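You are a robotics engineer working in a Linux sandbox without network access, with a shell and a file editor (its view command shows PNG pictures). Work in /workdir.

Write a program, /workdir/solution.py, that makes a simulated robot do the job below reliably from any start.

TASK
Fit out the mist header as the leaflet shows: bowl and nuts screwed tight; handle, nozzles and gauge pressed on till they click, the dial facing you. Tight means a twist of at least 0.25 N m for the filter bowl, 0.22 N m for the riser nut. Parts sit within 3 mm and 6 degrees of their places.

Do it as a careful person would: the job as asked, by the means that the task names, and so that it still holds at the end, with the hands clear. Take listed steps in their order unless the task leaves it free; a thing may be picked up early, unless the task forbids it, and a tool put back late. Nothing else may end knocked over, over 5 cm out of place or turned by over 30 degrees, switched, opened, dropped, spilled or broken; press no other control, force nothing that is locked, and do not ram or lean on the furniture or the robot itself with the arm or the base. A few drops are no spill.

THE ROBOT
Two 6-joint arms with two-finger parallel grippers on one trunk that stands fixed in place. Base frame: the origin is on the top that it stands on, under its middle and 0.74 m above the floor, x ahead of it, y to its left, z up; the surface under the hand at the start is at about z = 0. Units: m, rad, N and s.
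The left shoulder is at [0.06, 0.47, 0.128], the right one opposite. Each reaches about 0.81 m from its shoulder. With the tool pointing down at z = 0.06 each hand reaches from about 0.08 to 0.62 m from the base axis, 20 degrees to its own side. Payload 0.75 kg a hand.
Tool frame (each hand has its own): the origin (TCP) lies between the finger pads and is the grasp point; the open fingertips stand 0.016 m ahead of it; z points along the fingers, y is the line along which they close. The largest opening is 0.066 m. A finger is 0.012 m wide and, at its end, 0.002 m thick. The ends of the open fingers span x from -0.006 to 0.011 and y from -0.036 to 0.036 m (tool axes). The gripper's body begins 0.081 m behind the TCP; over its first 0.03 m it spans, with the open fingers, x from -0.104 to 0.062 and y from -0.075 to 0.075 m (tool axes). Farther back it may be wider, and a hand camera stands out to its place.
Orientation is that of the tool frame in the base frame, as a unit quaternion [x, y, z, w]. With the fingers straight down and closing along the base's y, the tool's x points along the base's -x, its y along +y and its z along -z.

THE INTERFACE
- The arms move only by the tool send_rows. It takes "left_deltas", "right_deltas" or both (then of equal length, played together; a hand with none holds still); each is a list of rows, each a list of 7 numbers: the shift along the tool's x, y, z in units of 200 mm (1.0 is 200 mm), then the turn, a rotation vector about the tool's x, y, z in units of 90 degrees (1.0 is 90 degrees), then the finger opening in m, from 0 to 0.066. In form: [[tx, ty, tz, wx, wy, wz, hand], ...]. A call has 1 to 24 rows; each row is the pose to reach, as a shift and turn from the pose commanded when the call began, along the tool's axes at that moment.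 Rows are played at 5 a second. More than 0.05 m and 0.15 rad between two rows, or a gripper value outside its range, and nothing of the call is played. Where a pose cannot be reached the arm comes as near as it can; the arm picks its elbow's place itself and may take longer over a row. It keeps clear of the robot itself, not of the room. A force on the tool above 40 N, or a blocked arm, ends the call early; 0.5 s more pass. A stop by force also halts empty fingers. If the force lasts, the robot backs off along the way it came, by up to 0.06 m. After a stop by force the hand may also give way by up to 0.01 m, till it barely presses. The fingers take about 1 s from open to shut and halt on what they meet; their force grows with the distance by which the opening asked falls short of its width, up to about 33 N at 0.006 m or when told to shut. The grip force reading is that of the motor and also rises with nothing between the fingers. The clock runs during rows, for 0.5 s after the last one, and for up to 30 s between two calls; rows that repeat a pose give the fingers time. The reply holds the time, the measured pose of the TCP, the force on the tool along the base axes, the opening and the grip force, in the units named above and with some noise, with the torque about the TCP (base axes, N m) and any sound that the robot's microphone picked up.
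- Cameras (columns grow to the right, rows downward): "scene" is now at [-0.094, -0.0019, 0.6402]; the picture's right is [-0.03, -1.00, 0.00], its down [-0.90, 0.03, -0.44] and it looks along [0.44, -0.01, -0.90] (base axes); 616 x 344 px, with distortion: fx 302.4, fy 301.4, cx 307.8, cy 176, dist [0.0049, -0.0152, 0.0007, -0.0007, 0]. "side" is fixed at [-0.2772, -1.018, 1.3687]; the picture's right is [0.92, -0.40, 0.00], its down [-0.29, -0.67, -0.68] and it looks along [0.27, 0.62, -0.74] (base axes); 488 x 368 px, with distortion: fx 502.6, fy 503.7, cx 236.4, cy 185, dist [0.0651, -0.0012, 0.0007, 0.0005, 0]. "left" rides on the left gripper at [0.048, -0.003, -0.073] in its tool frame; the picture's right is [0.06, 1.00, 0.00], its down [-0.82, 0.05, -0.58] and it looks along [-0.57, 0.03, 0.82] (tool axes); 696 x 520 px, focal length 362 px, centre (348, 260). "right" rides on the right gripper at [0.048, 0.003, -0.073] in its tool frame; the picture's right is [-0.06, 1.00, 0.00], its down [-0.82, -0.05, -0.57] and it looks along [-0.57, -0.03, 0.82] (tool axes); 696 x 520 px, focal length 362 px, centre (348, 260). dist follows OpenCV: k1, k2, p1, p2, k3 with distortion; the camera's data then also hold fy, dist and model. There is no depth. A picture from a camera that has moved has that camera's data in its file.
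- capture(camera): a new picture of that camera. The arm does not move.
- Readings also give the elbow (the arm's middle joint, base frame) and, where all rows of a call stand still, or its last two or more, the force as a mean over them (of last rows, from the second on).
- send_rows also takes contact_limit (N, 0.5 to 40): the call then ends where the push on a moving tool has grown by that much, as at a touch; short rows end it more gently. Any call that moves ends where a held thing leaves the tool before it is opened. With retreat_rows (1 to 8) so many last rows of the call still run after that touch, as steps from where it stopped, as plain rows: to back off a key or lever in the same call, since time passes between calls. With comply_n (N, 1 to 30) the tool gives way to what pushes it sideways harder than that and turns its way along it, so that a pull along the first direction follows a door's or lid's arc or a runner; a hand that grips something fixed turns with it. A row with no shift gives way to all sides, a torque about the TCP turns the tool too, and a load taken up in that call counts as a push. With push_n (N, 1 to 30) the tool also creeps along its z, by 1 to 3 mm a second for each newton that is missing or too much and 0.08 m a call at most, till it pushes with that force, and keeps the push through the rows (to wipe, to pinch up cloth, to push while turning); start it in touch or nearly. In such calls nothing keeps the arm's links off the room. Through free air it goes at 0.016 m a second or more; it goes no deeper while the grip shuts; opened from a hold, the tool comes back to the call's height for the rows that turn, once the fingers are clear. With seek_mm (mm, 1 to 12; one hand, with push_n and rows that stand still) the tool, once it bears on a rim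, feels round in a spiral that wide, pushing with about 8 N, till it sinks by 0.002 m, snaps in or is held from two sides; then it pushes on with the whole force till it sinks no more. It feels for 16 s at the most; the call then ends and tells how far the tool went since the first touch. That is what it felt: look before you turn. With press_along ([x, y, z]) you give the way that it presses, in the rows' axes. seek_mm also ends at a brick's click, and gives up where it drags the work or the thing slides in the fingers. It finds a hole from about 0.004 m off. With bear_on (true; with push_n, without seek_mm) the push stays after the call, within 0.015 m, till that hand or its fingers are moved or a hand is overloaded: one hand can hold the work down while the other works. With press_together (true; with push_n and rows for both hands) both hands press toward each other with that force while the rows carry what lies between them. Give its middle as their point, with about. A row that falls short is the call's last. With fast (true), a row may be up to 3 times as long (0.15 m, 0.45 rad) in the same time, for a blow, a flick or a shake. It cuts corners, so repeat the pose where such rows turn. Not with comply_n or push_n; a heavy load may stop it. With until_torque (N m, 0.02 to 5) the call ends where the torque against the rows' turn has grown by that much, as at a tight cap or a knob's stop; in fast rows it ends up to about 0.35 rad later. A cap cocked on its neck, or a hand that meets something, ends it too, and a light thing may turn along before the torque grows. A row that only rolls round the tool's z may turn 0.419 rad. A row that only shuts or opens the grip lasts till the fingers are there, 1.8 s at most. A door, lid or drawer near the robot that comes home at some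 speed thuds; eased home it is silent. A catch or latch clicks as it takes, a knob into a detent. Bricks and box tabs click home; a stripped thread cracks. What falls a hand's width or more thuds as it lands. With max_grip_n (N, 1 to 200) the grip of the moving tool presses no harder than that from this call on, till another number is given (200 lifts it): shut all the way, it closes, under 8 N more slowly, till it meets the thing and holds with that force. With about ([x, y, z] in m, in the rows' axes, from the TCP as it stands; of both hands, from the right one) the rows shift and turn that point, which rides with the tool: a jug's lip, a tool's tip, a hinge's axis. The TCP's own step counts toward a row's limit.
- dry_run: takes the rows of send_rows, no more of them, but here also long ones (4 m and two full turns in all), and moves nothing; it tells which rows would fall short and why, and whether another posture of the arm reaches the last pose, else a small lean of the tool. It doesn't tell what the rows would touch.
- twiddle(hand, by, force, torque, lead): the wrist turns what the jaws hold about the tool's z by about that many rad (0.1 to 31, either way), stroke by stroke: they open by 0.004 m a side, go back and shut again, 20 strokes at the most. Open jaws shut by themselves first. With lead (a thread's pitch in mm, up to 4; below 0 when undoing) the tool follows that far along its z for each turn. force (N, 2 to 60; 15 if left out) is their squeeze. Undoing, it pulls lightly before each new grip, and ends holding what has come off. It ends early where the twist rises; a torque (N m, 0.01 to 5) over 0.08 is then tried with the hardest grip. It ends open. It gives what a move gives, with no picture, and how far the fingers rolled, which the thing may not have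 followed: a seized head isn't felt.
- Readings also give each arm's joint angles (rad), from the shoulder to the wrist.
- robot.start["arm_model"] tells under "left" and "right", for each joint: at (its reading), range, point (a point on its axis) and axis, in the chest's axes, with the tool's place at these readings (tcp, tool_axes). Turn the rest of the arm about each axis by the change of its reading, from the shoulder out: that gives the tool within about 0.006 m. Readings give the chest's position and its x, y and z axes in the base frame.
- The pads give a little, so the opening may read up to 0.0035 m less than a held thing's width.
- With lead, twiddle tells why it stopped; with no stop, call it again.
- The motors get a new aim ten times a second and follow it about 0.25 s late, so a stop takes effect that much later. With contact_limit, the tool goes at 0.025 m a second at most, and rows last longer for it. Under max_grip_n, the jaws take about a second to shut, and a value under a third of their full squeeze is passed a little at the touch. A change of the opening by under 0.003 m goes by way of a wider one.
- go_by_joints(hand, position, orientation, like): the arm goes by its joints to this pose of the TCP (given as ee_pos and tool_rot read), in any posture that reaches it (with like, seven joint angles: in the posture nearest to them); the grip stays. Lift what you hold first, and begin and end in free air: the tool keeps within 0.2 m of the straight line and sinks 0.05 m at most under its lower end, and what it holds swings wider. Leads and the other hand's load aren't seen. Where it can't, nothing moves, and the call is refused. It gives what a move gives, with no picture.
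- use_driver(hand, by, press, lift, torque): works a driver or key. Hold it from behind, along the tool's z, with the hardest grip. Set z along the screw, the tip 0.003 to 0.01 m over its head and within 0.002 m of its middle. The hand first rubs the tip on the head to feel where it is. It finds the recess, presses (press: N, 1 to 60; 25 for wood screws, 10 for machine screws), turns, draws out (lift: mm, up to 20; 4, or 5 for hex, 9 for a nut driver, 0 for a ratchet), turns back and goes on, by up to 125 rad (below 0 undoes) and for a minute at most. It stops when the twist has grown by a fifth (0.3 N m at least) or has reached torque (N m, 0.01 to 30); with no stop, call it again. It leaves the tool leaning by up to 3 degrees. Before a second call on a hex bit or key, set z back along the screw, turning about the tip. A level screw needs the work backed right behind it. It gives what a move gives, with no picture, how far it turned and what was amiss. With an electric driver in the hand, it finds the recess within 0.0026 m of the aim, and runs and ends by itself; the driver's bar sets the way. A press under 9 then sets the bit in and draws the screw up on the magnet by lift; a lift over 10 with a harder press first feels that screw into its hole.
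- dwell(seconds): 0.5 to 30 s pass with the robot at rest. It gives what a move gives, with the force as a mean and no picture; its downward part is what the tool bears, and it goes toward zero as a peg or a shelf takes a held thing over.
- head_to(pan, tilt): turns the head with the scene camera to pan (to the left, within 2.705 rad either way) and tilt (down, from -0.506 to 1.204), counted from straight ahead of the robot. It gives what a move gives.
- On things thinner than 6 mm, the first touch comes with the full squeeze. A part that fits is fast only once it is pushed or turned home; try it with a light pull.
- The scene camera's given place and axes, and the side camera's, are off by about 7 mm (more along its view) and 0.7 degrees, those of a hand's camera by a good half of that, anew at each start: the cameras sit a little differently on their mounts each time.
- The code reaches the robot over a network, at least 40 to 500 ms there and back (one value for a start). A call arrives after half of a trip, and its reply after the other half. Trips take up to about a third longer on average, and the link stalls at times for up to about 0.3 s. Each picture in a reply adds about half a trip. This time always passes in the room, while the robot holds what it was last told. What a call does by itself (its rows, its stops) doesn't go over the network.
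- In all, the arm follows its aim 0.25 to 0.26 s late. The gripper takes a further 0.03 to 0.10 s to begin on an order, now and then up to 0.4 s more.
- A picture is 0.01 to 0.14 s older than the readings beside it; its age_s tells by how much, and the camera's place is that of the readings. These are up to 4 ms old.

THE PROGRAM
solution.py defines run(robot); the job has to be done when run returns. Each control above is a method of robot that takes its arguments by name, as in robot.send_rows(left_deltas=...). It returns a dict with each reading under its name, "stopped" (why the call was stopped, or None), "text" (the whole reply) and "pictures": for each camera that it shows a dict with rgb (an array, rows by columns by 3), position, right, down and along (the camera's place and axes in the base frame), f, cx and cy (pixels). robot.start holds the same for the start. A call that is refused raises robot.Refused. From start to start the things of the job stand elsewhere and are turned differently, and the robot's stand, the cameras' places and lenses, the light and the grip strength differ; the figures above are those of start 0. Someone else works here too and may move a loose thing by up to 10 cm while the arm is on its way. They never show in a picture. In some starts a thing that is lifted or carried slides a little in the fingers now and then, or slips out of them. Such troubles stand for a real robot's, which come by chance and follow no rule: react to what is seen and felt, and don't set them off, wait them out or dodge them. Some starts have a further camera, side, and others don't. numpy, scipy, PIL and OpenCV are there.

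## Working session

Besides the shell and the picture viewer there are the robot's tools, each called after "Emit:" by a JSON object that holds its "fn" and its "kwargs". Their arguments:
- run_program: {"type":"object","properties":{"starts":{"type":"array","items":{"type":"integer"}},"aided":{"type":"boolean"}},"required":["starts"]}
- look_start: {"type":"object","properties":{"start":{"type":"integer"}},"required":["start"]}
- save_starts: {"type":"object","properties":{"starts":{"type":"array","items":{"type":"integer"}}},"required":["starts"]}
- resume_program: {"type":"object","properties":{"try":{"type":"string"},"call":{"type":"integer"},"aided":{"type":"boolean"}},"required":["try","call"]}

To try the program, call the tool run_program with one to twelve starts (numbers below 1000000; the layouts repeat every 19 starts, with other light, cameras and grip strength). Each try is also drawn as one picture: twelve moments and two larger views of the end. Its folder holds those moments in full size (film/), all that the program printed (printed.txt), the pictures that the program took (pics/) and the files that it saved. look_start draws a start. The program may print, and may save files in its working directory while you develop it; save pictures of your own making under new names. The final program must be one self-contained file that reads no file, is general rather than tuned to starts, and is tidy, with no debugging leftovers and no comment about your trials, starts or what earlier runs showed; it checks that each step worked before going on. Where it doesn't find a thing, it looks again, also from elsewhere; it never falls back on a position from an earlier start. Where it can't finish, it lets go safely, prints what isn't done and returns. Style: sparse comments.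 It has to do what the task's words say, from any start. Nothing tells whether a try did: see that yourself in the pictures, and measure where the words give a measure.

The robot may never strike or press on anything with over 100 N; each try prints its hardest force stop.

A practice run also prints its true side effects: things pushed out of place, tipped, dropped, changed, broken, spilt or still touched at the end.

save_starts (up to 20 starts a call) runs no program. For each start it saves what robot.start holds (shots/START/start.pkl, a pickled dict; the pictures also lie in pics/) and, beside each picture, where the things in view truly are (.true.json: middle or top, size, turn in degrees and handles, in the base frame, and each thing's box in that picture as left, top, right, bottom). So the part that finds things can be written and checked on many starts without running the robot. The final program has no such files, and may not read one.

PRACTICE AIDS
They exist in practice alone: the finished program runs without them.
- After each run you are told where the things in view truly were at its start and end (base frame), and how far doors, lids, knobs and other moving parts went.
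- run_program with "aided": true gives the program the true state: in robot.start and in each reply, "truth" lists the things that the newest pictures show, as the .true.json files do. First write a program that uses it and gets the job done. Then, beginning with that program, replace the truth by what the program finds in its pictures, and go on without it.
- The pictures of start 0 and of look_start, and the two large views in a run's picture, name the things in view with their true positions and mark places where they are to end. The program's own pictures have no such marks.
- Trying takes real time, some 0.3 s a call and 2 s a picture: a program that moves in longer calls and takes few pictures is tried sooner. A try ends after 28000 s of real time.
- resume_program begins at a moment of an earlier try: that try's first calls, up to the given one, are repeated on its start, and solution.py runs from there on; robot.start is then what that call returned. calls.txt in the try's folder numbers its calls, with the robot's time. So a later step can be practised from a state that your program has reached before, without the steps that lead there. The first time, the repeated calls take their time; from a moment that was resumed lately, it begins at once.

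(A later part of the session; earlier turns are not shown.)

```bash
cd /workdir && cat src/d_view.py src/e_fit.py src/f_kin.py src/g_fingers.py
```

```text
# ---------------------------------------------------------------- pictures

# Brightness counts for less than hue, since shading changes it.
TONES = np.array([[0.35, 0.35, 0.35], [1.0, 0.0, -1.0], [-0.7, 1.4, -0.7]], np.float32)


def hues(rgb):
    """Brightness, red over green and green over blue, as logarithms."""
    return np.log(rgb + 8) @ np.array([[0, 1, 0], [1, -1, 1], [0, 0, -1]], np.float32)


def nearness(seen, paint):
    typical = hues(PALETTE[paint])
    scatter = 0.055 + 0.13 * norm(typical[1:] - hues(PALETTE[0])[1:]) ** 2 + 0.04 * (typical[0] < 4.1)
    miss = (seen - typical) / np.array([0.28, scatter, 1.2 * scatter], np.float32)
    return (1 + np.einsum("...i,...i", miss, miss) / 10) ** -6


class View:
    """A picture without distortion, its colours scaled to the bench, and its camera's pose."""

    def __init__(self, picture, unsure=0):
        rgb, self.f, self.unsure = picture["rgb"], float(picture["f"]), unsure
        self.centre = np.array([picture["cx"], picture["cy"]], float) - 0.5
        if picture.get("dist") is not None:
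            lens = [np.array([[self.f, 0, self.centre[0]], [0, fy, self.centre[1]], [0, 0, 1]])
                    for fy in (picture.get("fy", self.f), self.f)]
            rgb = cv2.undistort(rgb, lens[0], np.array(picture["dist"], float), None, lens[1])
        axes = np.array([picture[k] for k in ("right", "down", "along")], float).T
        self.camera = pose(picture["position"], Rotation.from_matrix(axes).as_matrix())
        self.rgb = rgb.astype(np.float32) * self.gain(rgb)
        self.tones = self.rgb @ TONES.T
        self.free = np.ones(rgb.shape[:2], bool)
        self.blurs, self.likenesses = {}, {}

    @staticmethod
    def gain(rgb):
        r, g, b = (cv2.blur(rgb, (5, 5))[::4, ::4].reshape(-1, 3).astype(np.float32) + 1).T
        woody = (r > 60) & (r > 1.15 * g) & (r < 1.7 * g) & (g > 1.15 * b) & (g < 2.1 * b)
        if woody.mean() < 0.03:
            return np.ones(3, np.float32)
        return PALETTE[PAINT["wood"]] / np.median([r[woody], g[woody], b[woody]], axis=1)

    @property
    def eye(self):
        return self.camera[:3, 3]

    def project(self, points):
        local = carry(inverse(self.camera), points)
        return self.centre + self.f * local[..., :2] / np.maximum(local[..., 2:], 1e-3)

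    def rays(self, pixels):
        flat = (np.asarray(pixels, float) - self.centre) / self.f
        return unit(np.concatenate([flat, np.ones_like(flat[..., :1])], -1)) @ self.camera[:3, :3].T

    def on_level(self, pixels, z):
        rays = self.rays(pixels)
        return self.eye + rays * (z - self.eye[2]) / np.minimum(rays[..., 2:], -0.02)

    def shows(self, pixels, border=3):
        rows, columns = self.free.shape
        u, v = np.round(np.moveaxis(np.clip(pixels, -9, 9999), -1, 0)).astype(int)
        inside = (u >= border) & (u < columns - border) & (v >= border) & (v < rows - border)
        return inside & self.free[np.clip(v, 0, rows - 1), np.clip(u, 0, columns - 1)]

    def sample(self, pixels, blur):
        if blur not in self.blurs:
            self.blurs[blur] = cv2.GaussianBlur(self.tones, (0, 0), blur)
        pixels = pixels.astype(np.float32)
        return cv2.remap(self.blurs[blur], pixels[..., 0], pixels[..., 1], cv2.INTER_LINEAR,
                         borderMode=cv2.BORDER_REPLICATE)

    def likeness(self, paint):
        """For each pixel, how much it looks like this paint rather than the bench, from 0 to 1."""
        if not self.likenesses:
            self.likenesses["hues"] = hues(cv2.GaussianBlur(self.rgb, (0, 0), 0.6))
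        if paint not in self.likenesses:
            own, wood = (nearness(self.likenesses["hues"], p) for p in (paint, PAINT["wood"]))
            self.likenesses[paint] = own / (own + wood * (paint != PAINT["wood"]) + 0.03)
        return self.likenesses[paint]


class Outline:
    """Points on the edges that a shape should show, with the change of colour across each."""

    def __init__(self, points, tangents, change):
        self.points, self.tangents, self.change = points, tangents, change

    def __len__(self):
        return len(self.points)

    def at(self, frame):
        return Outline(carry(frame, self.points), self.tangents @ frame[:3, :3].T, self.change)

    def only(self, keep):
        return Outline(self.points[keep], self.tangents[keep], self.change[keep])

    def flat(self, view):
        pixels = view.project(self.points)
        along = unit(view.project(self.points + 1e-4 * self.tangents) - pixels)
        return pixels, along[:, ::-1] * (1, -1)


def outline(view, shape, around=Shape(), spacing=4.0):
    """The visible edges of shape, among the things around it."""
    step = spacing * norm(shape.frames[:, :3, 3] - view.eye).min() / view.f
    points, tangents, solids = shape.edges(view.eye, step)
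    line = Outline(points, tangents, np.zeros((len(points), 3)))
    keep = view.shows(view.project(points))
    line, solids, world = line.only(keep), solids[keep], shape + around
    if len(line):
        away = line.points - view.eye
        keep = world.cast(view.eye, unit(away), 0.1 * MM)[0] > norm(away) - 0.3 * MM
        line, solids = line.only(keep), solids[keep]
    if len(line):
        pixels, normals = line.flat(view)
        hits = [world.cast(view.eye, view.rays(pixels + normals * k)) for k in (-2, -0.3, 0.3, 2)]
        far_a, a, b, far_b = (hit[1] for hit in hits)
        line.change = (PALETTE[b] - PALETTE[a]) @ TONES.T
        keep = (a == far_a) & (b == far_b) & (a != PAINT["any"]) & (b != PAINT["any"])
        keep &= (norm(line.change) > 15) & ((hits[1][2] == solids) | (hits[2][2] == solids))
        line = line.only(keep)
    return line


def find_edges(view, line, reach):
    """Across each point: how far off the best edge of the right kind lies, and how clear it is."""
    pixels, normals = line.flat(view)
    offsets = np.arange(-reach - 1.5, reach + 1.6, 0.5)
    spots = pixels[:, None] + normals[:, None] * offsets[:, None]
    along = normals[:, None, ::-1] * (1, -1)
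    colour = sum(view.sample(spots + k * along, 0.7) for k in (-1.2, 0, 1.2)) / 3
    slope = (colour[:, 4:] - colour[:, :-4]) / 2
    size = norm(line.change)[:, None]
    rise = np.einsum("nkc,nc->nk", slope, line.change / size)
    fitting = np.clip(rise / (norm(slope) + 1e-3), 0, 1) ** 2
    strength = np.minimum(rise / (0.2 * size), 1.0) * fitting
    offsets = offsets[2:-2]
    peak = np.zeros(rise.shape, bool)
    peak[:, 1:-1] = (rise[:, 1:-1] >= rise[:, :-2]) & (rise[:, 1:-1] > rise[:, 2:])
    worth = np.where(peak, strength * np.exp(-0.5 * (offsets / reach) ** 2), 0)
    worth[~view.shows(spots[:, 2:-2], 1)] = 0
    best, n = np.clip(worth.argmax(1), 1, len(offsets) - 2), np.arange(len(line))
    before, top, after = (rise[n, best + k] for k in (-1, 0, 1))
    fine = np.clip(0.5 * (before - after) / np.minimum(before - 2 * top + after, -1e-6), -1, 1)
    clear = np.where(worth[n, best] > 0.1, strength[n, best], 0)
    return offsets[best] + 0.5 * fine, clear


def slopes(view, line, about):
    """How each edge point moves across its edge, per shift and per turn about a point."""
    _, normals = line.flat(view)
    local = carry(inverse(view.camera), line.points)
    depth = local[:, 2:]
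    push = np.hstack([normals, -(normals * local[:, :2]).sum(1, keepdims=True) / depth])
    push = (view.f * push / depth) @ view.camera[:3, :3].T
    return np.hstack([push, np.cross(line.points - about, push)])


def slide(view, line, reach):
    """The shift in the picture, up to reach pixels, that lays the outline best on edges."""
    step = 2.0 if reach > 12 else 1.0
    line = line.only(slice(None, None, len(line) // 250 + 1))
    pixels, normals = line.flat(view)
    run = np.arange(-reach, reach + 0.1, step)
    shifts = np.stack(np.meshgrid(run, run), -1).reshape(-1, 2)
    spots = pixels[:, None] + shifts
    across = 1.2 * step * normals[:, None]
    change = view.sample(spots + across, 0.7 * step) - view.sample(spots - across, 0.7 * step)
    size = norm(line.change)[:, None]
    rise = np.einsum("nkc,nc->nk", change, line.change / size)
    worth = np.clip(rise / (0.5 * size), 0, 1) * (rise / (norm(change) + 1e-3)) ** 4
    worth = np.where(view.shows(spots), worth, 0.2).mean(0)
    worth *= 1 - 0.15 * (norm(shifts) / reach) ** 2
    return shifts[worth.argmax()]


class Fit:
    """A pose fitted to a picture; share is the part of the outline that lies on edges."""

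    def __init__(self, frame, share=0.0, count=0, weight=None):
        self.frame, self.share, self.count, self.weight = frame, share, count, weight

    def good(self, share=0.55, count=25):
        return self.share >= share and self.count >= count


def doubt(frame, shift, turn):
    """The weight of a guess that is good to so many mm and degrees along a frame's axes."""
    axes = np.kron(np.eye(2), frame[:3, :3])
    sigma = np.r_[np.ones(3) * shift * MM, np.ones(3) * turn * DEG]
    return axes @ np.diag(sigma ** -2) @ axes.T


def fit(view, trace, guess, weight, about=None, search=0, reaches=(6, 4, 2.5, 2)):
    """Moves a pose till the outline trace(pose) lies on the picture's edges.

    The guess holds it back with weight, as a shift and a turn about the point about.
    """
    about = guess[:3, 3] if about is None else about
    pivot = carry(inverse(guess), about)
    frame, seen = guess, np.zeros((6, 6))
    for reach in (None,) * bool(search) + tuple(reaches):
        line = trace(frame)
        if len(line) < 8:
            return Fit(guess)
        if reach is None:
            offset = line.flat(view)[1] @ slide(view, line, search)
            clear, scale = np.ones(len(line)), 1e3
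        else:
            (offset, clear), scale = find_edges(view, line, reach), 0.25 * reach + 0.2
        at = carry(frame, pivot)
        slope, step = slopes(view, line, at), np.zeros(6)
        strain = np.r_[at - about, rotvec(frame @ inverse(guess))]
        for soft in (3, 2, 1.5, 1, 1):
            trust = clear / (1 + ((offset - slope @ step) / (soft * scale)) ** 2) ** 2
            trust = trust / (max(scale, 1.0) if reach else 4.0) ** 2
            seen = slope.T @ (slope * trust[:, None])
            step = np.linalg.solve(seen + weight, slope.T @ (trust * offset) - weight @ strain)
        frame = twist(step[:3], step[3:], at) @ frame
    on_edge = (np.abs(offset - slope @ step) < 1.2) & (clear > 0.25)
    return Fit(frame, on_edge.mean(), int(on_edge.sum()), seen)


# ---------------------------------------------------------------- kinematics

class Chain:
    """One arm: waist, shoulder, elbow and a wrist whose axes meet. At zero it points straight up."""

    def __init__(self, model, chest):
        self.used = [i for i, axis in enumerate(model["axis"]) if norm(axis) > 0.5]
        points, axes, at, limits = (np.array(model[k])[self.used] for k in ("point", "axis", "at", "range"))
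        upper, fore, hand = points[2] - points[1], points[4] - points[2], model["tcp"] - points[4]
        lean = np.arctan2(upper @ np.cross(axes[1], Z), upper[2]) - at[1]
        self.signs = np.sign([axes[0] @ Z, 1, 1, axes[3] @ fore, 1, axes[5] @ hand])
        self.zero = np.array([0, lean, -lean, 0, 0, 0])
        self.limits = np.sort(limits.T * self.signs + self.zero, axis=0)
        self.shoulder = points[1] + chest
        self.upper, self.fore, self.hand = norm(upper), norm(fore), norm(hand)

    def from_reading(self, angles):
        return np.array(angles)[self.used] * self.signs + self.zero

    def to_reading(self, joints):
        angles = np.zeros(7)
        angles[self.used] = (joints - self.zero) * self.signs
        return angles.tolist()

    def jacobian(self, joints):
        """The tool's pose, and how it shifts and turns with each joint."""
        frame, points, axes = pose(self.shoulder), [], []
        lengths = (0, self.upper, self.fore, 0, self.hand, 0)
        for axis, angle, length in zip((Z, Y, Y, Z, Y, Z), joints, lengths):
            points.append(frame[:3, 3])
            axes.append(frame[:3, :3] @ axis)
            frame = frame @ pose(turn=axis * angle) @ pose(Z * length)
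        return frame, np.vstack([np.cross(axes, frame[:3, 3] - points).T, np.transpose(axes)])

    def forward(self, joints):
        return self.jacobian(joints)[0]

    def wrist(self, tool):
        return tool[:3, 3] - self.hand * tool[:3, 2] - self.shoulder

    def solve(self, tool, spare=0.0):
        """The joint angles for a pose; None unless all lie spare rad within their limits."""
        x, y, z = wrist = self.wrist(tool)
        cosine = (wrist @ wrist - self.upper ** 2 - self.fore ** 2) / (2 * self.upper * self.fore)
        if abs(cosine) > np.cos(0.06 + 1.5 * spare):
            return None
        waist, elbow = np.arctan2(y, x), np.arccos(cosine)
        shoulder = np.arctan2(np.hypot(x, y), z) - np.arctan2(
            self.fore * np.sin(elbow), self.upper + self.fore * cosine)
        turn = (inverse(pose(turn=Z * waist) @ pose(turn=Y * (shoulder + elbow))) @ tool)[:3, :3]
        joints = np.array([waist, shoulder, elbow, np.arctan2(turn[1, 2], turn[0, 2]),
                           np.arccos(np.clip(turn[2, 2], -1, 1)), np.arctan2(turn[2, 1], -turn[2, 0])])
        inside = (joints > self.limits[0] + spare) & (joints < self.limits[1] - spare)
        return joints if inside.all() else None


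class Misreading:
    """How far the tool truly lies from its reading, learnt from pictures of the header.

    The unknowns are offsets of the joints, of the arm's foot and of the tool. What they
    leave unexplained in the latest picture is added near that posture.
    """

    def __init__(self, chain):
        self.chain = chain
        sigma = np.r_[np.array([1.0, 0.5, 0.7, 2.5, 2.5, 2.5]) * DEG, 10 * MM, 10 * MM, 4 * MM,
                      np.full(3, 1.5 * MM), np.full(2, 0.4 * DEG)]
        self.offsets, self.spread = np.zeros(len(sigma)), np.diag(sigma ** 2)
        self.rest = np.linalg.inv(doubt(np.eye(4), 0.9, 0.25))
        self.latest, self.left_over = np.zeros(6), np.zeros(6)

    def terms(self, joints):
        tool, jacobian = self.chain.jacobian(joints)
        axes = np.kron(np.eye(2), tool[:3, :3])
        return np.hstack([jacobian, np.eye(6)[:, :3], axes[:, :5]])

    def error(self, joints):
        near = np.exp(-(norm(joints - self.latest) / 0.8) ** 4)
        return self.terms(joints) @ self.offsets + near * self.left_over

    def weight(self, joints):
        terms = self.terms(joints)
        return np.linalg.inv(terms @ self.spread @ terms.T + 2 * self.rest)

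    def learn(self, joints, error, weight):
        terms = self.terms(joints)
        noise = self.rest + np.linalg.inv(weight + doubt(np.eye(4), 100, 30))
        if norm(joints - self.latest) < 0.15:
            noise = 10 * noise
        gain = self.spread @ terms.T @ np.linalg.inv(terms @ self.spread @ terms.T + noise)
        self.offsets = self.offsets + gain @ (error - terms @ self.offsets)
        self.spread = self.spread - gain @ terms @ self.spread
        self.latest, self.left_over = joints, error - terms @ self.offsets


# ---------------------------------------------------------------- the fingers in the hand camera

# Corners of one finger's outline in mm, in tool axes; y counts from its pad.
TIP_NEAR, TIP_FAR = np.array([8.92, 0.18, 16.68]), np.array([-1.13, -0.14, 15.91])
BACK_NEAR, BACK_FAR = np.array([14.74, 15.57, -15.0]), np.array([-19.93, 5.12, -35.0])
FINGER = np.array([TIP_NEAR, (18.4, 25.2, -35), (18.4, 70, -35), (10, 70, -65),
                   (-27.3, 7.2, -55.4), TIP_FAR])


def finger_points(points, opening, side):
    return (points * MM + Y * opening / 2) * (1, side, 1)


def finger_outline(opening):
    points, tangents = [], []
    for side in (1, -1):
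        for a, b, run in ((BACK_NEAR, TIP_NEAR, np.linspace(0, 0.95, 40)),
                          (TIP_NEAR, TIP_FAR, np.linspace(0.15, 0.85, 8)),
                          (TIP_FAR, BACK_FAR, np.linspace(0.04, 1, 40))):
            points.append(finger_points(a + run[:, None] * (b - a), opening, side))
            tangents.append(np.tile(unit(b - a) * (side, 1, side), (len(run), 1)))
    change = (PALETTE[PAINT["black"]] - PALETTE[PAINT["wood"]]) @ TONES.T
    points = np.vstack(points)
    return Outline(points, np.vstack(tangents), np.tile(change, (len(points), 1)))


def hide_fingers(view, tool, opening):
    mask = np.zeros(view.free.shape, np.uint8)
    for side in (1, -1):
        corners = view.project(carry(tool, finger_points(FINGER, opening, side)))
        cv2.fillPoly(mask, [np.round(corners).astype(np.int32)], 1)
    view.free = cv2.dilate(mask, np.ones((7, 7), np.uint8)) == 0


def camera_mount(hand):
    """Where the hand camera is meant to sit, in the tool frame."""
    sin, cos = np.sin(34.85 * DEG), np.cos(34.85 * DEG)
    axes = np.array([[0, 1, 0], [-cos, 0, -sin], [-sin, 0, cos]]).T
    return pose(turn=Z * (-3.43 if hand == "left" else 3.43) * DEG) @ pose((0.048, 0, -0.073), axes)


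def gripper(opening):
    """The gripper as boxes in the tool frame: five for its body, then four for each finger."""
    boxes = [((-25, -78, -111), (30, 78, -81)), ((30, -12, -100), (66, 12, -73)),
             ((-106, -30, -160), (-45, 30, -105)), ((-30, -30, -230), (35, 30, -111)),
             ((-60, -30, -160), (-30, 30, -111))]
    pad = opening / MM / 2
    for x0, x1, y0, y1, z0, z1 in ((-27, 33, 2, 32, -81, -40), (-18, 25, 1, 26, -40, -15),
                                   (-9, 16, 0, 15, -15, 2), (-4, 12, 0, 7, 2, 16)):
        boxes += [((x0, pad + y0, z0), (x1, pad + y1, z1)), ((x0, -pad - y1, z0), (x1, -pad - y0, z1))]
    return joined(block(low, high, "any") for low, high in boxes)
```

```bash
cd /workdir && cat src/h_find.py src/i_arm.py src/j_bench.py
```

```text
# ---------------------------------------------------------------- finding things

CELL = 4 * MM
GRID = np.stack(np.meshgrid(np.arange(-0.08, 0.7, CELL), np.arange(-0.62, 0.62, CELL), [0.0],
                            indexing="ij"), -1)[:, :, 0]
UNTELLING = [PAINT[name] for name in ("wood", "any", "hole", "brass")]


def lookup(image, pixels, outside=0.0):
    pixels = np.clip(pixels, -9, 9999).astype(np.float32)
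    return cv2.remap(image, pixels, None, cv2.INTER_LINEAR, borderValue=outside)


def spot_bar(view, height, areas):
    """Where something that lies about along y shows best; areas(x, y) gives its paints, in mm."""
    pixels = view.project(GRID + height * Z)
    run = np.arange(-70, 71) * CELL / MM
    u, v = np.meshgrid(run, run, indexing="ij")
    best = (-1.0, None)
    for yaw in np.arange(-120, -59, 2) * DEG:
        paints = areas(u * np.cos(yaw) + v * np.sin(yaw), v * np.cos(yaw) - u * np.sin(yaw))
        worth = sum(cv2.filter2D(lookup(view.likeness(PAINT[name]), pixels), -1,
                                 (area / area.sum()).astype(np.float32), borderType=cv2.BORDER_CONSTANT)
                    for name, area in paints.items())
        at = np.unravel_index(worth.argmax(), worth.shape)
        best = max(best, (worth[at], upright(GRID[at], yaw)), key=lambda option: option[0])
    return best[1]


def spot_header(view):
    """The header's pose, or None: a white bar on wood, with the dark filter head near one end."""
    def areas(x, y):
        head = np.hypot(x - FILTER_X, y)
        return {"white": (abs(x - 10) < 222) & (abs(y) < 9) & (head > 34), "black": head < 20,
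                "wood": (abs(x) < 262) & (abs(y) < 45) & (head > 45) & ((abs(y) > 30) | (x > 248))}

    guess = spot_bar(view, 50 * MM, areas)
    found = fit(view, lambda frame: outline(view, HEADER.at(frame), spacing=2), guess,
                doubt(guess, (15, 15, 1), (0.3, 0.3, 3)), search=8, reaches=(3, 2, 2))
    return upright(found.frame[:3, 3] * (1, 1, 0), yaw_of(found.frame)) if found.good(0.45) else None


def spot_leaflet(view, header):
    """The pose of the leaflet's foot, which stands behind the header, or None."""
    inside = np.array([(x, 0, z) for x in np.linspace(-200, 200, 21) for z in (6, 14)]
                      + [(x, 0, z) for x in (-203, 203) for z in range(20, 200, 12)]) * MM
    outside = np.array([(x, 0, -8) for x in np.linspace(-200, 200, 42)]
                       + [(x, 0, z) for x in (-219, 219) for z in range(20, 200, 12)]) * MM
    lean = pose(turn=LEAFLET.frames[0, :3, :3])
    paper = view.likeness(PAINT["steel"])
    shifts = np.stack(np.meshgrid(np.arange(-0.2, 0.2, CELL), np.arange(0.08, 0.3, CELL), [0]), -1)
    places, best = carry(header, shifts.reshape(-1, 1, 3)), (0.35, None)
    for yaw in yaw_of(header) + np.arange(-20, 21, 1.5) * DEG:
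        turn = pose(turn=Z * yaw) @ lean
        worth = (lookup(paper, view.project(places + carry(turn, inside)), 0.3)
                 - lookup(paper, view.project(places + carry(turn, outside)), 0.3)).mean(1)
        best = max(best, (worth.max(), upright(places[worth.argmax(), 0], yaw)), key=lambda option: option[0])
    return best[1]


def uncovered(view, shape):
    """The pixels in which none of shape shows, other than its wood."""
    mask = np.zeros(view.free.shape, np.uint8)
    angle = (np.arange(12) + 0.5) * np.pi / 6
    ring = np.array([(np.cos(a), np.sin(a), z) for a in angle for z in (-1, 1)])
    for frame, half, boxy, paints in zip(*shape.fields()):
        corners = carry(frame, (np.sign(ring) if boxy else ring) * half)
        if paints[0] != PAINT["wood"] and (corners - view.eye).dot(view.camera[:3, 2]).max() > 0.02:
            pixels = np.clip(view.project(corners), -9999, 9999).astype(np.int32)
            cv2.fillConvexPoly(mask, cv2.convexHull(pixels), 1)
    return (view.free & (cv2.dilate(mask, np.ones((3, 3), np.uint8)) == 0)).astype(np.float32)


def probes(view, shape):
    """Points that show shape from this view with their paints, and points just around it."""
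    pixels = view.project(shape.cloud(15 * MM))
    low, high = pixels.min(0), pixels.max(0)
    step = max(norm(high - low) / 36, 0.7)
    grid = np.stack(np.meshgrid(*(np.arange(a - 5 * step, b + 5 * step, step) for a, b in zip(low, high))), -1)
    rays = view.rays(grid.reshape(-1, 2))
    depth, paint, _ = shape.cast(view.eye, rays)
    hit = (paint != PAINT["wood"]).astype(np.uint8).reshape(grid.shape[:2])
    around = cv2.dilate(hit, np.ones((9, 9), np.uint8)) > cv2.dilate(hit, np.ones((3, 3), np.uint8))
    points = view.eye + rays * np.where(np.isfinite(depth), depth, np.median(depth[hit.ravel() > 0]))[:, None]
    inner, outer = (at[::len(at) // 70 + 1] for at in map(np.flatnonzero, (~np.isin(paint, UNTELLING), around)))
    return points[inner], paint[inner], points[outer]


def resemblance(view, shape, shifts, clear):
    """How well shape, shifted by each of shifts, stands out from the bench in the clear pixels."""
    inner, paints, outer = probes(view, shape)
    inner, outer = (view.project(points + shifts[:, None]) for points in (inner, outer))
    own, beside = np.zeros(inner.shape[:2]), np.zeros(outer.shape[:2])
    for paint in set(paints):
        own[:, paints == paint] = lookup(view.likeness(paint), inner[:, paints == paint])
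        beside = np.maximum(beside, lookup(view.likeness(paint), outer))
    inner, outer = lookup(clear, inner), lookup(clear, outer)
    return (((own * inner).sum(1) / (inner.sum(1) + 0.1 * len(paints))
             - (beside * outer).sum(1) / (outer.sum(1) + 1e-3)) * np.minimum(inner.mean(1) / 0.5, 1))


def sightings(view, kind, stances, clear, count=5):
    """The places where a part shows best in one of the stances, as (worth, pose)."""
    paints = set(kind.shape.paints.ravel()) - set(UNTELLING)
    hint = np.max([view.likeness(paint) for paint in paints], 0) * clear
    found = []
    for stance in stances:
        keys = carry(stance, [(x * kind.width, 0, kind.grip) for x in (0, -0.45, 0.45)])
        cells = GRID[np.max([lookup(hint, view.project(GRID + key)) for key in keys], 0) > 0.5]
        cells = cells[(cells - view.eye) @ view.camera[:3, 2] > 0.08]
        tiles = np.floor(cells[:, :2] / 0.1) @ (100, 1)
        for tile in np.unique(tiles):
            near = cells[tiles == tile]
            middle = near.mean(0)
            worth = resemblance(view, kind.shape.at(moved(stance, middle)), near - middle, clear)
            found += [(worth[i], moved(stance, near[i])) for i in np.flatnonzero(worth > 0.25)]
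    best = []
    for worth, frame in sorted(found, key=lambda option: -option[0]):
        if len(best) < count and all(norm(frame[:3, 3] - other[:3, 3]) > 0.03 for _, other in best):
            best.append((worth, frame))
    return best


# ---------------------------------------------------------------- moving an arm

def dead_band(joints):
    """A joint stays put while its aim leads it by its sag, give or take its friction."""
    upper, fore = np.sin(joints[1]), np.sin(joints[1] + joints[2])
    sag = np.array([0, -16.6 * upper - 10.8 * fore, -9.7 * fore, 0, -1, 0])
    return sag * 1e-3, (np.array([4, 3, 4, 1.5, 1.5, 3]) + 0.5 * np.abs(sag)) * 1e-3


def pulled_in(chain, tool, reach):
    """The pose, shifted level toward the shoulder till the wrist is within reach of it."""
    wrist = chain.wrist(tool)
    excess = norm(wrist[:2]) - np.sqrt(max(reach ** 2 - wrist[2] ** 2, 0.02))
    return moved(tool, -max(excess, 0) * unit(wrist * (1, 1, 0)))


class Arm:
    """Moves a hand to true poses, and keeps track of the aim that the motors have.

    load is the thing in the fingers, and held its pose in the tool frame.
    """

    def __init__(self, robot, hand):
        self.robot, self.hand, self.side = robot, hand, 1 if hand == "left" else -1
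        self.chain = Chain(robot.start["arm_model"][hand], robot.start["chest position"])
        self.misreading = Misreading(self.chain)
        self.mount = camera_mount(hand)
        self.opening, self.load, self.held = OPEN, None, None
        self.read(robot.start)

    def read(self, reply):
        """Takes in a reply; the aim is then only a guess, unless the caller knows it."""
        joints = self.chain.from_reading(reply[self.hand + "_joint angles"])
        tool, jacobian = self.chain.jacobian(joints)
        slope, miss = jacobian[:3], reply[self.hand + "_ee_pos"] - tool[:3, 3]
        self.joints = joints + slope.T @ np.linalg.solve(slope @ slope.T + 0.05 * np.eye(3), miss)
        self.gap, self.force, self.torque = (
            np.array(reply[self.hand + key]) for key in ("_finger_gap", "_force", "_ft_torque"))
        self.aim, self.sure = self.joints, False
        return reply

    def true_pose(self, joints):
        return nudged(self.chain.forward(joints), self.misreading.error(joints))

    @property
    def tool(self):
        return self.true_pose(self.joints)

    @property
    def shape(self):
        """The arm's links and its gripper, with some to spare."""
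        lean = pose(self.chain.shoulder, Z * self.joints[0]) @ pose(turn=Y * self.joints[1])
        fore = lean @ pose(Z * self.chain.upper, Y * self.joints[2])
        return (block((-75, -45, 0), (45, 45, 340), "any").at(lean) + post(42, -30, 320, "any").at(fore)
                + gripper(self.gap).at(self.tool))

    def solve(self, tool, spare=0.0, rounds=3):
        """The joint readings at which the tool truly has this pose, or None."""
        joints = self.chain.solve(pulled_in(self.chain, tool, 0.595), -1e-3)
        for _ in range(rounds):
            if joints is not None:
                joints = self.chain.solve(nudged(tool, -self.misreading.error(joints)), spare)
        return joints

    def regain_aim(self):
        """After a stop the aim isn't known well; this sets it outright, to where the arm is."""
        if self.sure:
            return
        aim = np.clip(self.joints + dead_band(self.joints)[0], *self.chain.limits)
        tool = self.chain.forward(aim)
        try:
            reply = self.read(self.robot.go_by_joints(
                hand=self.hand, position=tool[:3, 3].tolist(),
                orientation=Rotation.from_matrix(tool[:3, :3]).as_quat().tolist(),
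                like=self.chain.to_reading(aim)))
        except self.robot.Refused:
            return
        if not reply["stopped"]:
            self.aim, self.sure = aim, True

    def send(self, aims, **options):
        start, sure = inverse(self.chain.forward(self.aim)), self.sure
        steps = [start @ self.chain.forward(aim) for aim in aims]
        rows = [[*(s[:3, 3] / 0.2).tolist(), *(rotvec(s) / (np.pi / 2)).tolist(), float(self.opening)]
                for s in steps]
        try:
            reply = self.read(self.robot.send_rows(**{self.hand + "_deltas": rows}, **options))
        except self.robot.Refused as refusal:
            self.sure = False
            raise Trouble(f"a move was refused ({refusal})") from None
        halted = reply["stopped"] or "out of reach" in reply["text"]
        if not halted:
            self.aim, self.sure = aims[-1], sure
        if self.load and self.gap < self.load.kind.width - 6 * MM:
            name, self.load = self.load.kind.name, None
            raise Trouble(f"the {name} slipped out of the fingers")
        if halted and not (reply["stopped"] and "until_torque" in options):
            raise Trouble(reply["stopped"] or "the arm can't get there")
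        return reply

    def play(self, path, **options):
        """Takes the joints along path, each led by its sag and friction; gives the last reply."""
        if any(joints is None for joints in path):
            raise Trouble("the place is out of reach")
        aims, joints = [], self.joints
        for goal in path:
            step = np.where(np.abs(goal - joints) > 1e-3, goal - joints, 0)
            joints = joints + step
            sag, friction = dead_band(joints)
            aims.append(joints + sag + np.sign(step) * friction)
        for i in range(0, len(aims), 24):
            reply = self.send(aims[i:i + 24], **options)
        return reply

    def straight(self, start, goal, step):
        """Joint angles along a line, with None where it is out of reach."""
        miss = gap(start, goal)
        count = int(max(norm(miss[:3]) / step, norm(miss[3:]) / 0.08)) + 1
        return [self.solve(between(start, goal, (i + 1) / count)) for i in range(count)]

    def line(self, goal, step=6 * MM):
        return self.play(self.straight(self.tool, goal, step))

    def relax(self):
        self.play([self.joints])

    def fingers(self, opening):
        self.opening = opening
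        self.send([self.aim])

    def look(self):
        view = View(self.robot.capture(camera=self.hand)["pictures"][self.hand])
        view.camera = self.tool @ self.mount
        hide_fingers(view, self.tool, self.gap)
        return view

    def find_mount(self, picture):
        """Finds how the camera sits from the open fingers in its picture."""
        view = View(picture)
        view.camera = camera_mount(self.hand)
        found = fit(view, finger_outline(self.gap).at, np.eye(4), doubt(np.eye(4), 4, 0.4),
                    about=view.eye, search=36, reaches=(10, 6, 4, 2.5, 2))
        if found.good(0.5):
            self.mount = inverse(found.frame) @ view.camera
        return found.good(0.5)

    def find_self(self, view, header, around):
        """Corrects the tool's pose, and the view's, by where the header shows among things around."""
        tool = self.tool
        held = self.load.kind.shape.at(tool @ self.held) if self.load else Shape()
        found = fit(view, lambda frame: outline(view, HEADER.at(frame), around.at(frame @ inverse(header)) + held),
                    header, self.misreading.weight(self.joints), about=tool[:3, 3],
                    search=50, reaches=(12, 8, 6, 4, 2.5, 2, 2))
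        if found.good(0.55, 100):
            error = gap(self.chain.forward(self.joints), header @ inverse(found.frame) @ tool)
            self.misreading.learn(self.joints, error, found.weight)
            view.camera = self.tool @ self.mount
        return found.good(0.55, 100)

    def find_load(self, view, around):
        """Finds how the load sits in the fingers: about as before, unless it has plainly slid."""
        kind, tool = self.load.kind, self.tool
        guess = tool @ self.held
        firm, slid = (
            fit(view, lambda frame: outline(view, kind.shape.at(frame), around, spacing=3), guess,
                doubt(tool, shift, turn), about=carry(guess, Z * kind.grip), search=search, reaches=reaches)
            for shift, turn, search, reaches in (((0.8, 0.3, 0.5), (0.4, 0.6, 0.3), 0, (4, 3, 2, 2)),
                                                 ((4, 0.5, 4), (1, 5, 0.5), 30, (12, 8, 6, 4, 3, 2, 2))))
        found = slid if slid.count > 1.15 * firm.count + 5 else firm
        if found.good(0.4):
            self.held = inverse(tool) @ found.frame
        return found.good(0.4)


# ---------------------------------------------------------------- what is on the bench

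class Thing:
    """A part; its place is known to about unsure mm."""

    def __init__(self, kind, frame, unsure=2.0):
        self.kind, self.frame, self.unsure = kind, frame, unsure

    @property
    def shape(self):
        return self.kind.shape.at(self.frame)

    @property
    def cloud(self):
        return carry(self.frame, self.kind.cloud)


class Bench:
    """The header, the parts that are loose or fitted, and the stands that parts wait on."""

    def __init__(self, header, leaflet):
        self.header = header
        self.fixtures = HEADER.at(header) + (BODY + LEAFLET.at(leaflet)).blank()
        self.fixed = self.fixtures.cloud(16 * MM)
        self.loose, self.fitted, self.stands = [], [], {}

    def shapes(self, without=None):
        return joined(thing.shape for thing in self.loose + self.fitted if thing is not without)

    def cloud(self, without=None):
        stands = [cloud for kind, cloud in self.stands.items() if not without or kind is not without.kind]
        return np.vstack([self.fixed, *stands]
                         + [thing.cloud for thing in self.loose + self.fitted if thing is not without])

    def seat(self, kind, x):
        return self.header @ pose((x * MM, 0, kind.seat))

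    def missing(self, kind):
        return len(STEPS[kind]) - sum(thing.kind is kind for thing in self.loose + self.fitted)

    def match(self, view, thing, far, rise=0.3, lean=0.2):
        """Fits a thing that is up to about far mm off, rise mm in height and lean degrees."""
        kind, guess = thing.kind, thing.frame
        around = self.fixtures + self.shapes(thing)
        stand = post(30, -8, 14, "wood") if kind is RISER and guess[2, 3] < 0.02 else Shape()
        scale = view.f * MM / norm(guess[:3, 3] - view.eye)
        return fit(view, lambda frame: outline(view, kind.shape.at(frame), around + stand.at(frame), 2 + (scale > 1)),
                   guess, doubt(upright(guess[:3, 3]), (far, far, rise), (lean, lean, 20 if kind.period else 0.01)),
                   search=int(min(1.5 * far * scale, 40)), reaches=(8, 5, 3, 2, 2) if scale > 1 else (4, 3, 2, 2))

    def clear_pixels(self, view, without=None):
        return uncovered(view, self.fixtures + self.shapes(without))

    def check(self, view, thing, rise=0.3):
        """Updates a loose thing from a view, and forgets it where it is plainly gone."""
        clear = self.clear_pixels(view, thing)
        pixels = view.project(thing.cloud[None])
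        if lookup(view.free.astype(np.float32), pixels).mean() < 0.5:
            return False
        found = self.match(view, thing, max(thing.unsure, 6), rise)
        likeness = resemblance(view, thing.kind.shape.at(found.frame), np.zeros((1, 3)), clear)[0]
        hidden = lookup(clear, pixels).mean() < 0.8
        if found.good(0.45, 15) and (hidden or likeness * found.share > 0.22):
            unsure = 20 * norm(found.frame[:3, 3] - view.eye) + view.unsure
            if unsure < thing.unsure + 3 or norm(gap(thing.frame, found.frame)[:3]) > 2 * unsure * MM:
                thing.frame, thing.unsure = levelled(thing.frame, found.frame), unsure
            return True
        if not hidden and likeness * found.share < 0.12:
            self.loose.remove(thing)
        return False

    def search(self, view, without=()):
        """Adds the missing parts that show in a view, the plainest first."""
        clear, options = self.clear_pixels(view), []
        for kind in STEPS:
            if self.missing(kind) > (kind in without):
                for _, frame in sightings(view, kind, stances(kind), clear):
                    found = self.match(view, Thing(kind, frame), 4)
                    options.append((found.share, Thing(kind, levelled(frame, found.frame), 10 + view.unsure)))
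        while options:
            options = [(share, thing) for share, thing in options if self.missing(thing.kind) > (thing.kind in without)
                       and all(norm(thing.frame[:2, 3] - other.frame[:2, 3]) > 0.8 * (thing.kind.radius + other.kind.radius)
                               for other in self.loose)]
            worth = [share * resemblance(view, thing.shape, np.zeros((1, 3)), clear)[0] for share, thing in options]
            if max(worth, default=0) < 0.27:
                break
            self.loose.append(options.pop(np.argmax(worth))[1])
            clear = self.clear_pixels(view)
        self.note_stands(view)

    def update(self, view):
        for thing in list(self.loose):
            if norm(thing.frame[:3, 3] - view.eye) < 0.42 or view.unsure:
                self.check(view, thing)
        self.search(view)

    def note_stands(self, view):
        """The seal waits on a rest, the risers in a block that has a spare hole at its long end."""
        seals, risers = ([thing.frame[:3, 3] * (1, 1, 0) for thing in self.loose
                          if thing.kind is kind and abs(thing.frame[2, 3] - kind.stand) < 4 * MM]
                         for kind in (SEAL, RISER))
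        if seals:
            self.stands[SEAL] = post(48, 0, 16, "wood").cloud(12 * MM) + seals[0]
        if len(risers) == 3 and RISER not in self.stands:
            middle = np.mean(risers, 0)
            way = unit(max(risers, key=lambda at: norm(at - middle)) - middle)
            holes = view.project(middle + 22 * MM * Z + np.array([[way], [-way]]) * np.linspace(0.108, 0.122, 9)[:, None])
            way = way * (1, -1)[lookup(view.likeness(PAINT["wood"]), holes, 1.0).min(1).argmin()]
            self.stands[RISER] = block((-70, -30, 0), (140, 30, 22), "wood").at(
                upright(middle, np.arctan2(way[1], way[0]))).cloud(12 * MM)


def stances(kind):
    """The poses, about the origin, in which a part may be found."""
    yaws = np.arange(0, kind.period, np.pi / 4) if kind.period else [0]
    return [upright(Z * kind.stand, yaw) for yaw in yaws]


def levelled(before, after):
    """The pose after, but leaning just as before did."""
    return pose(after[:3, 3], (pose(turn=Z * gap(before, after)[5]) @ before)[:3, :3])
```

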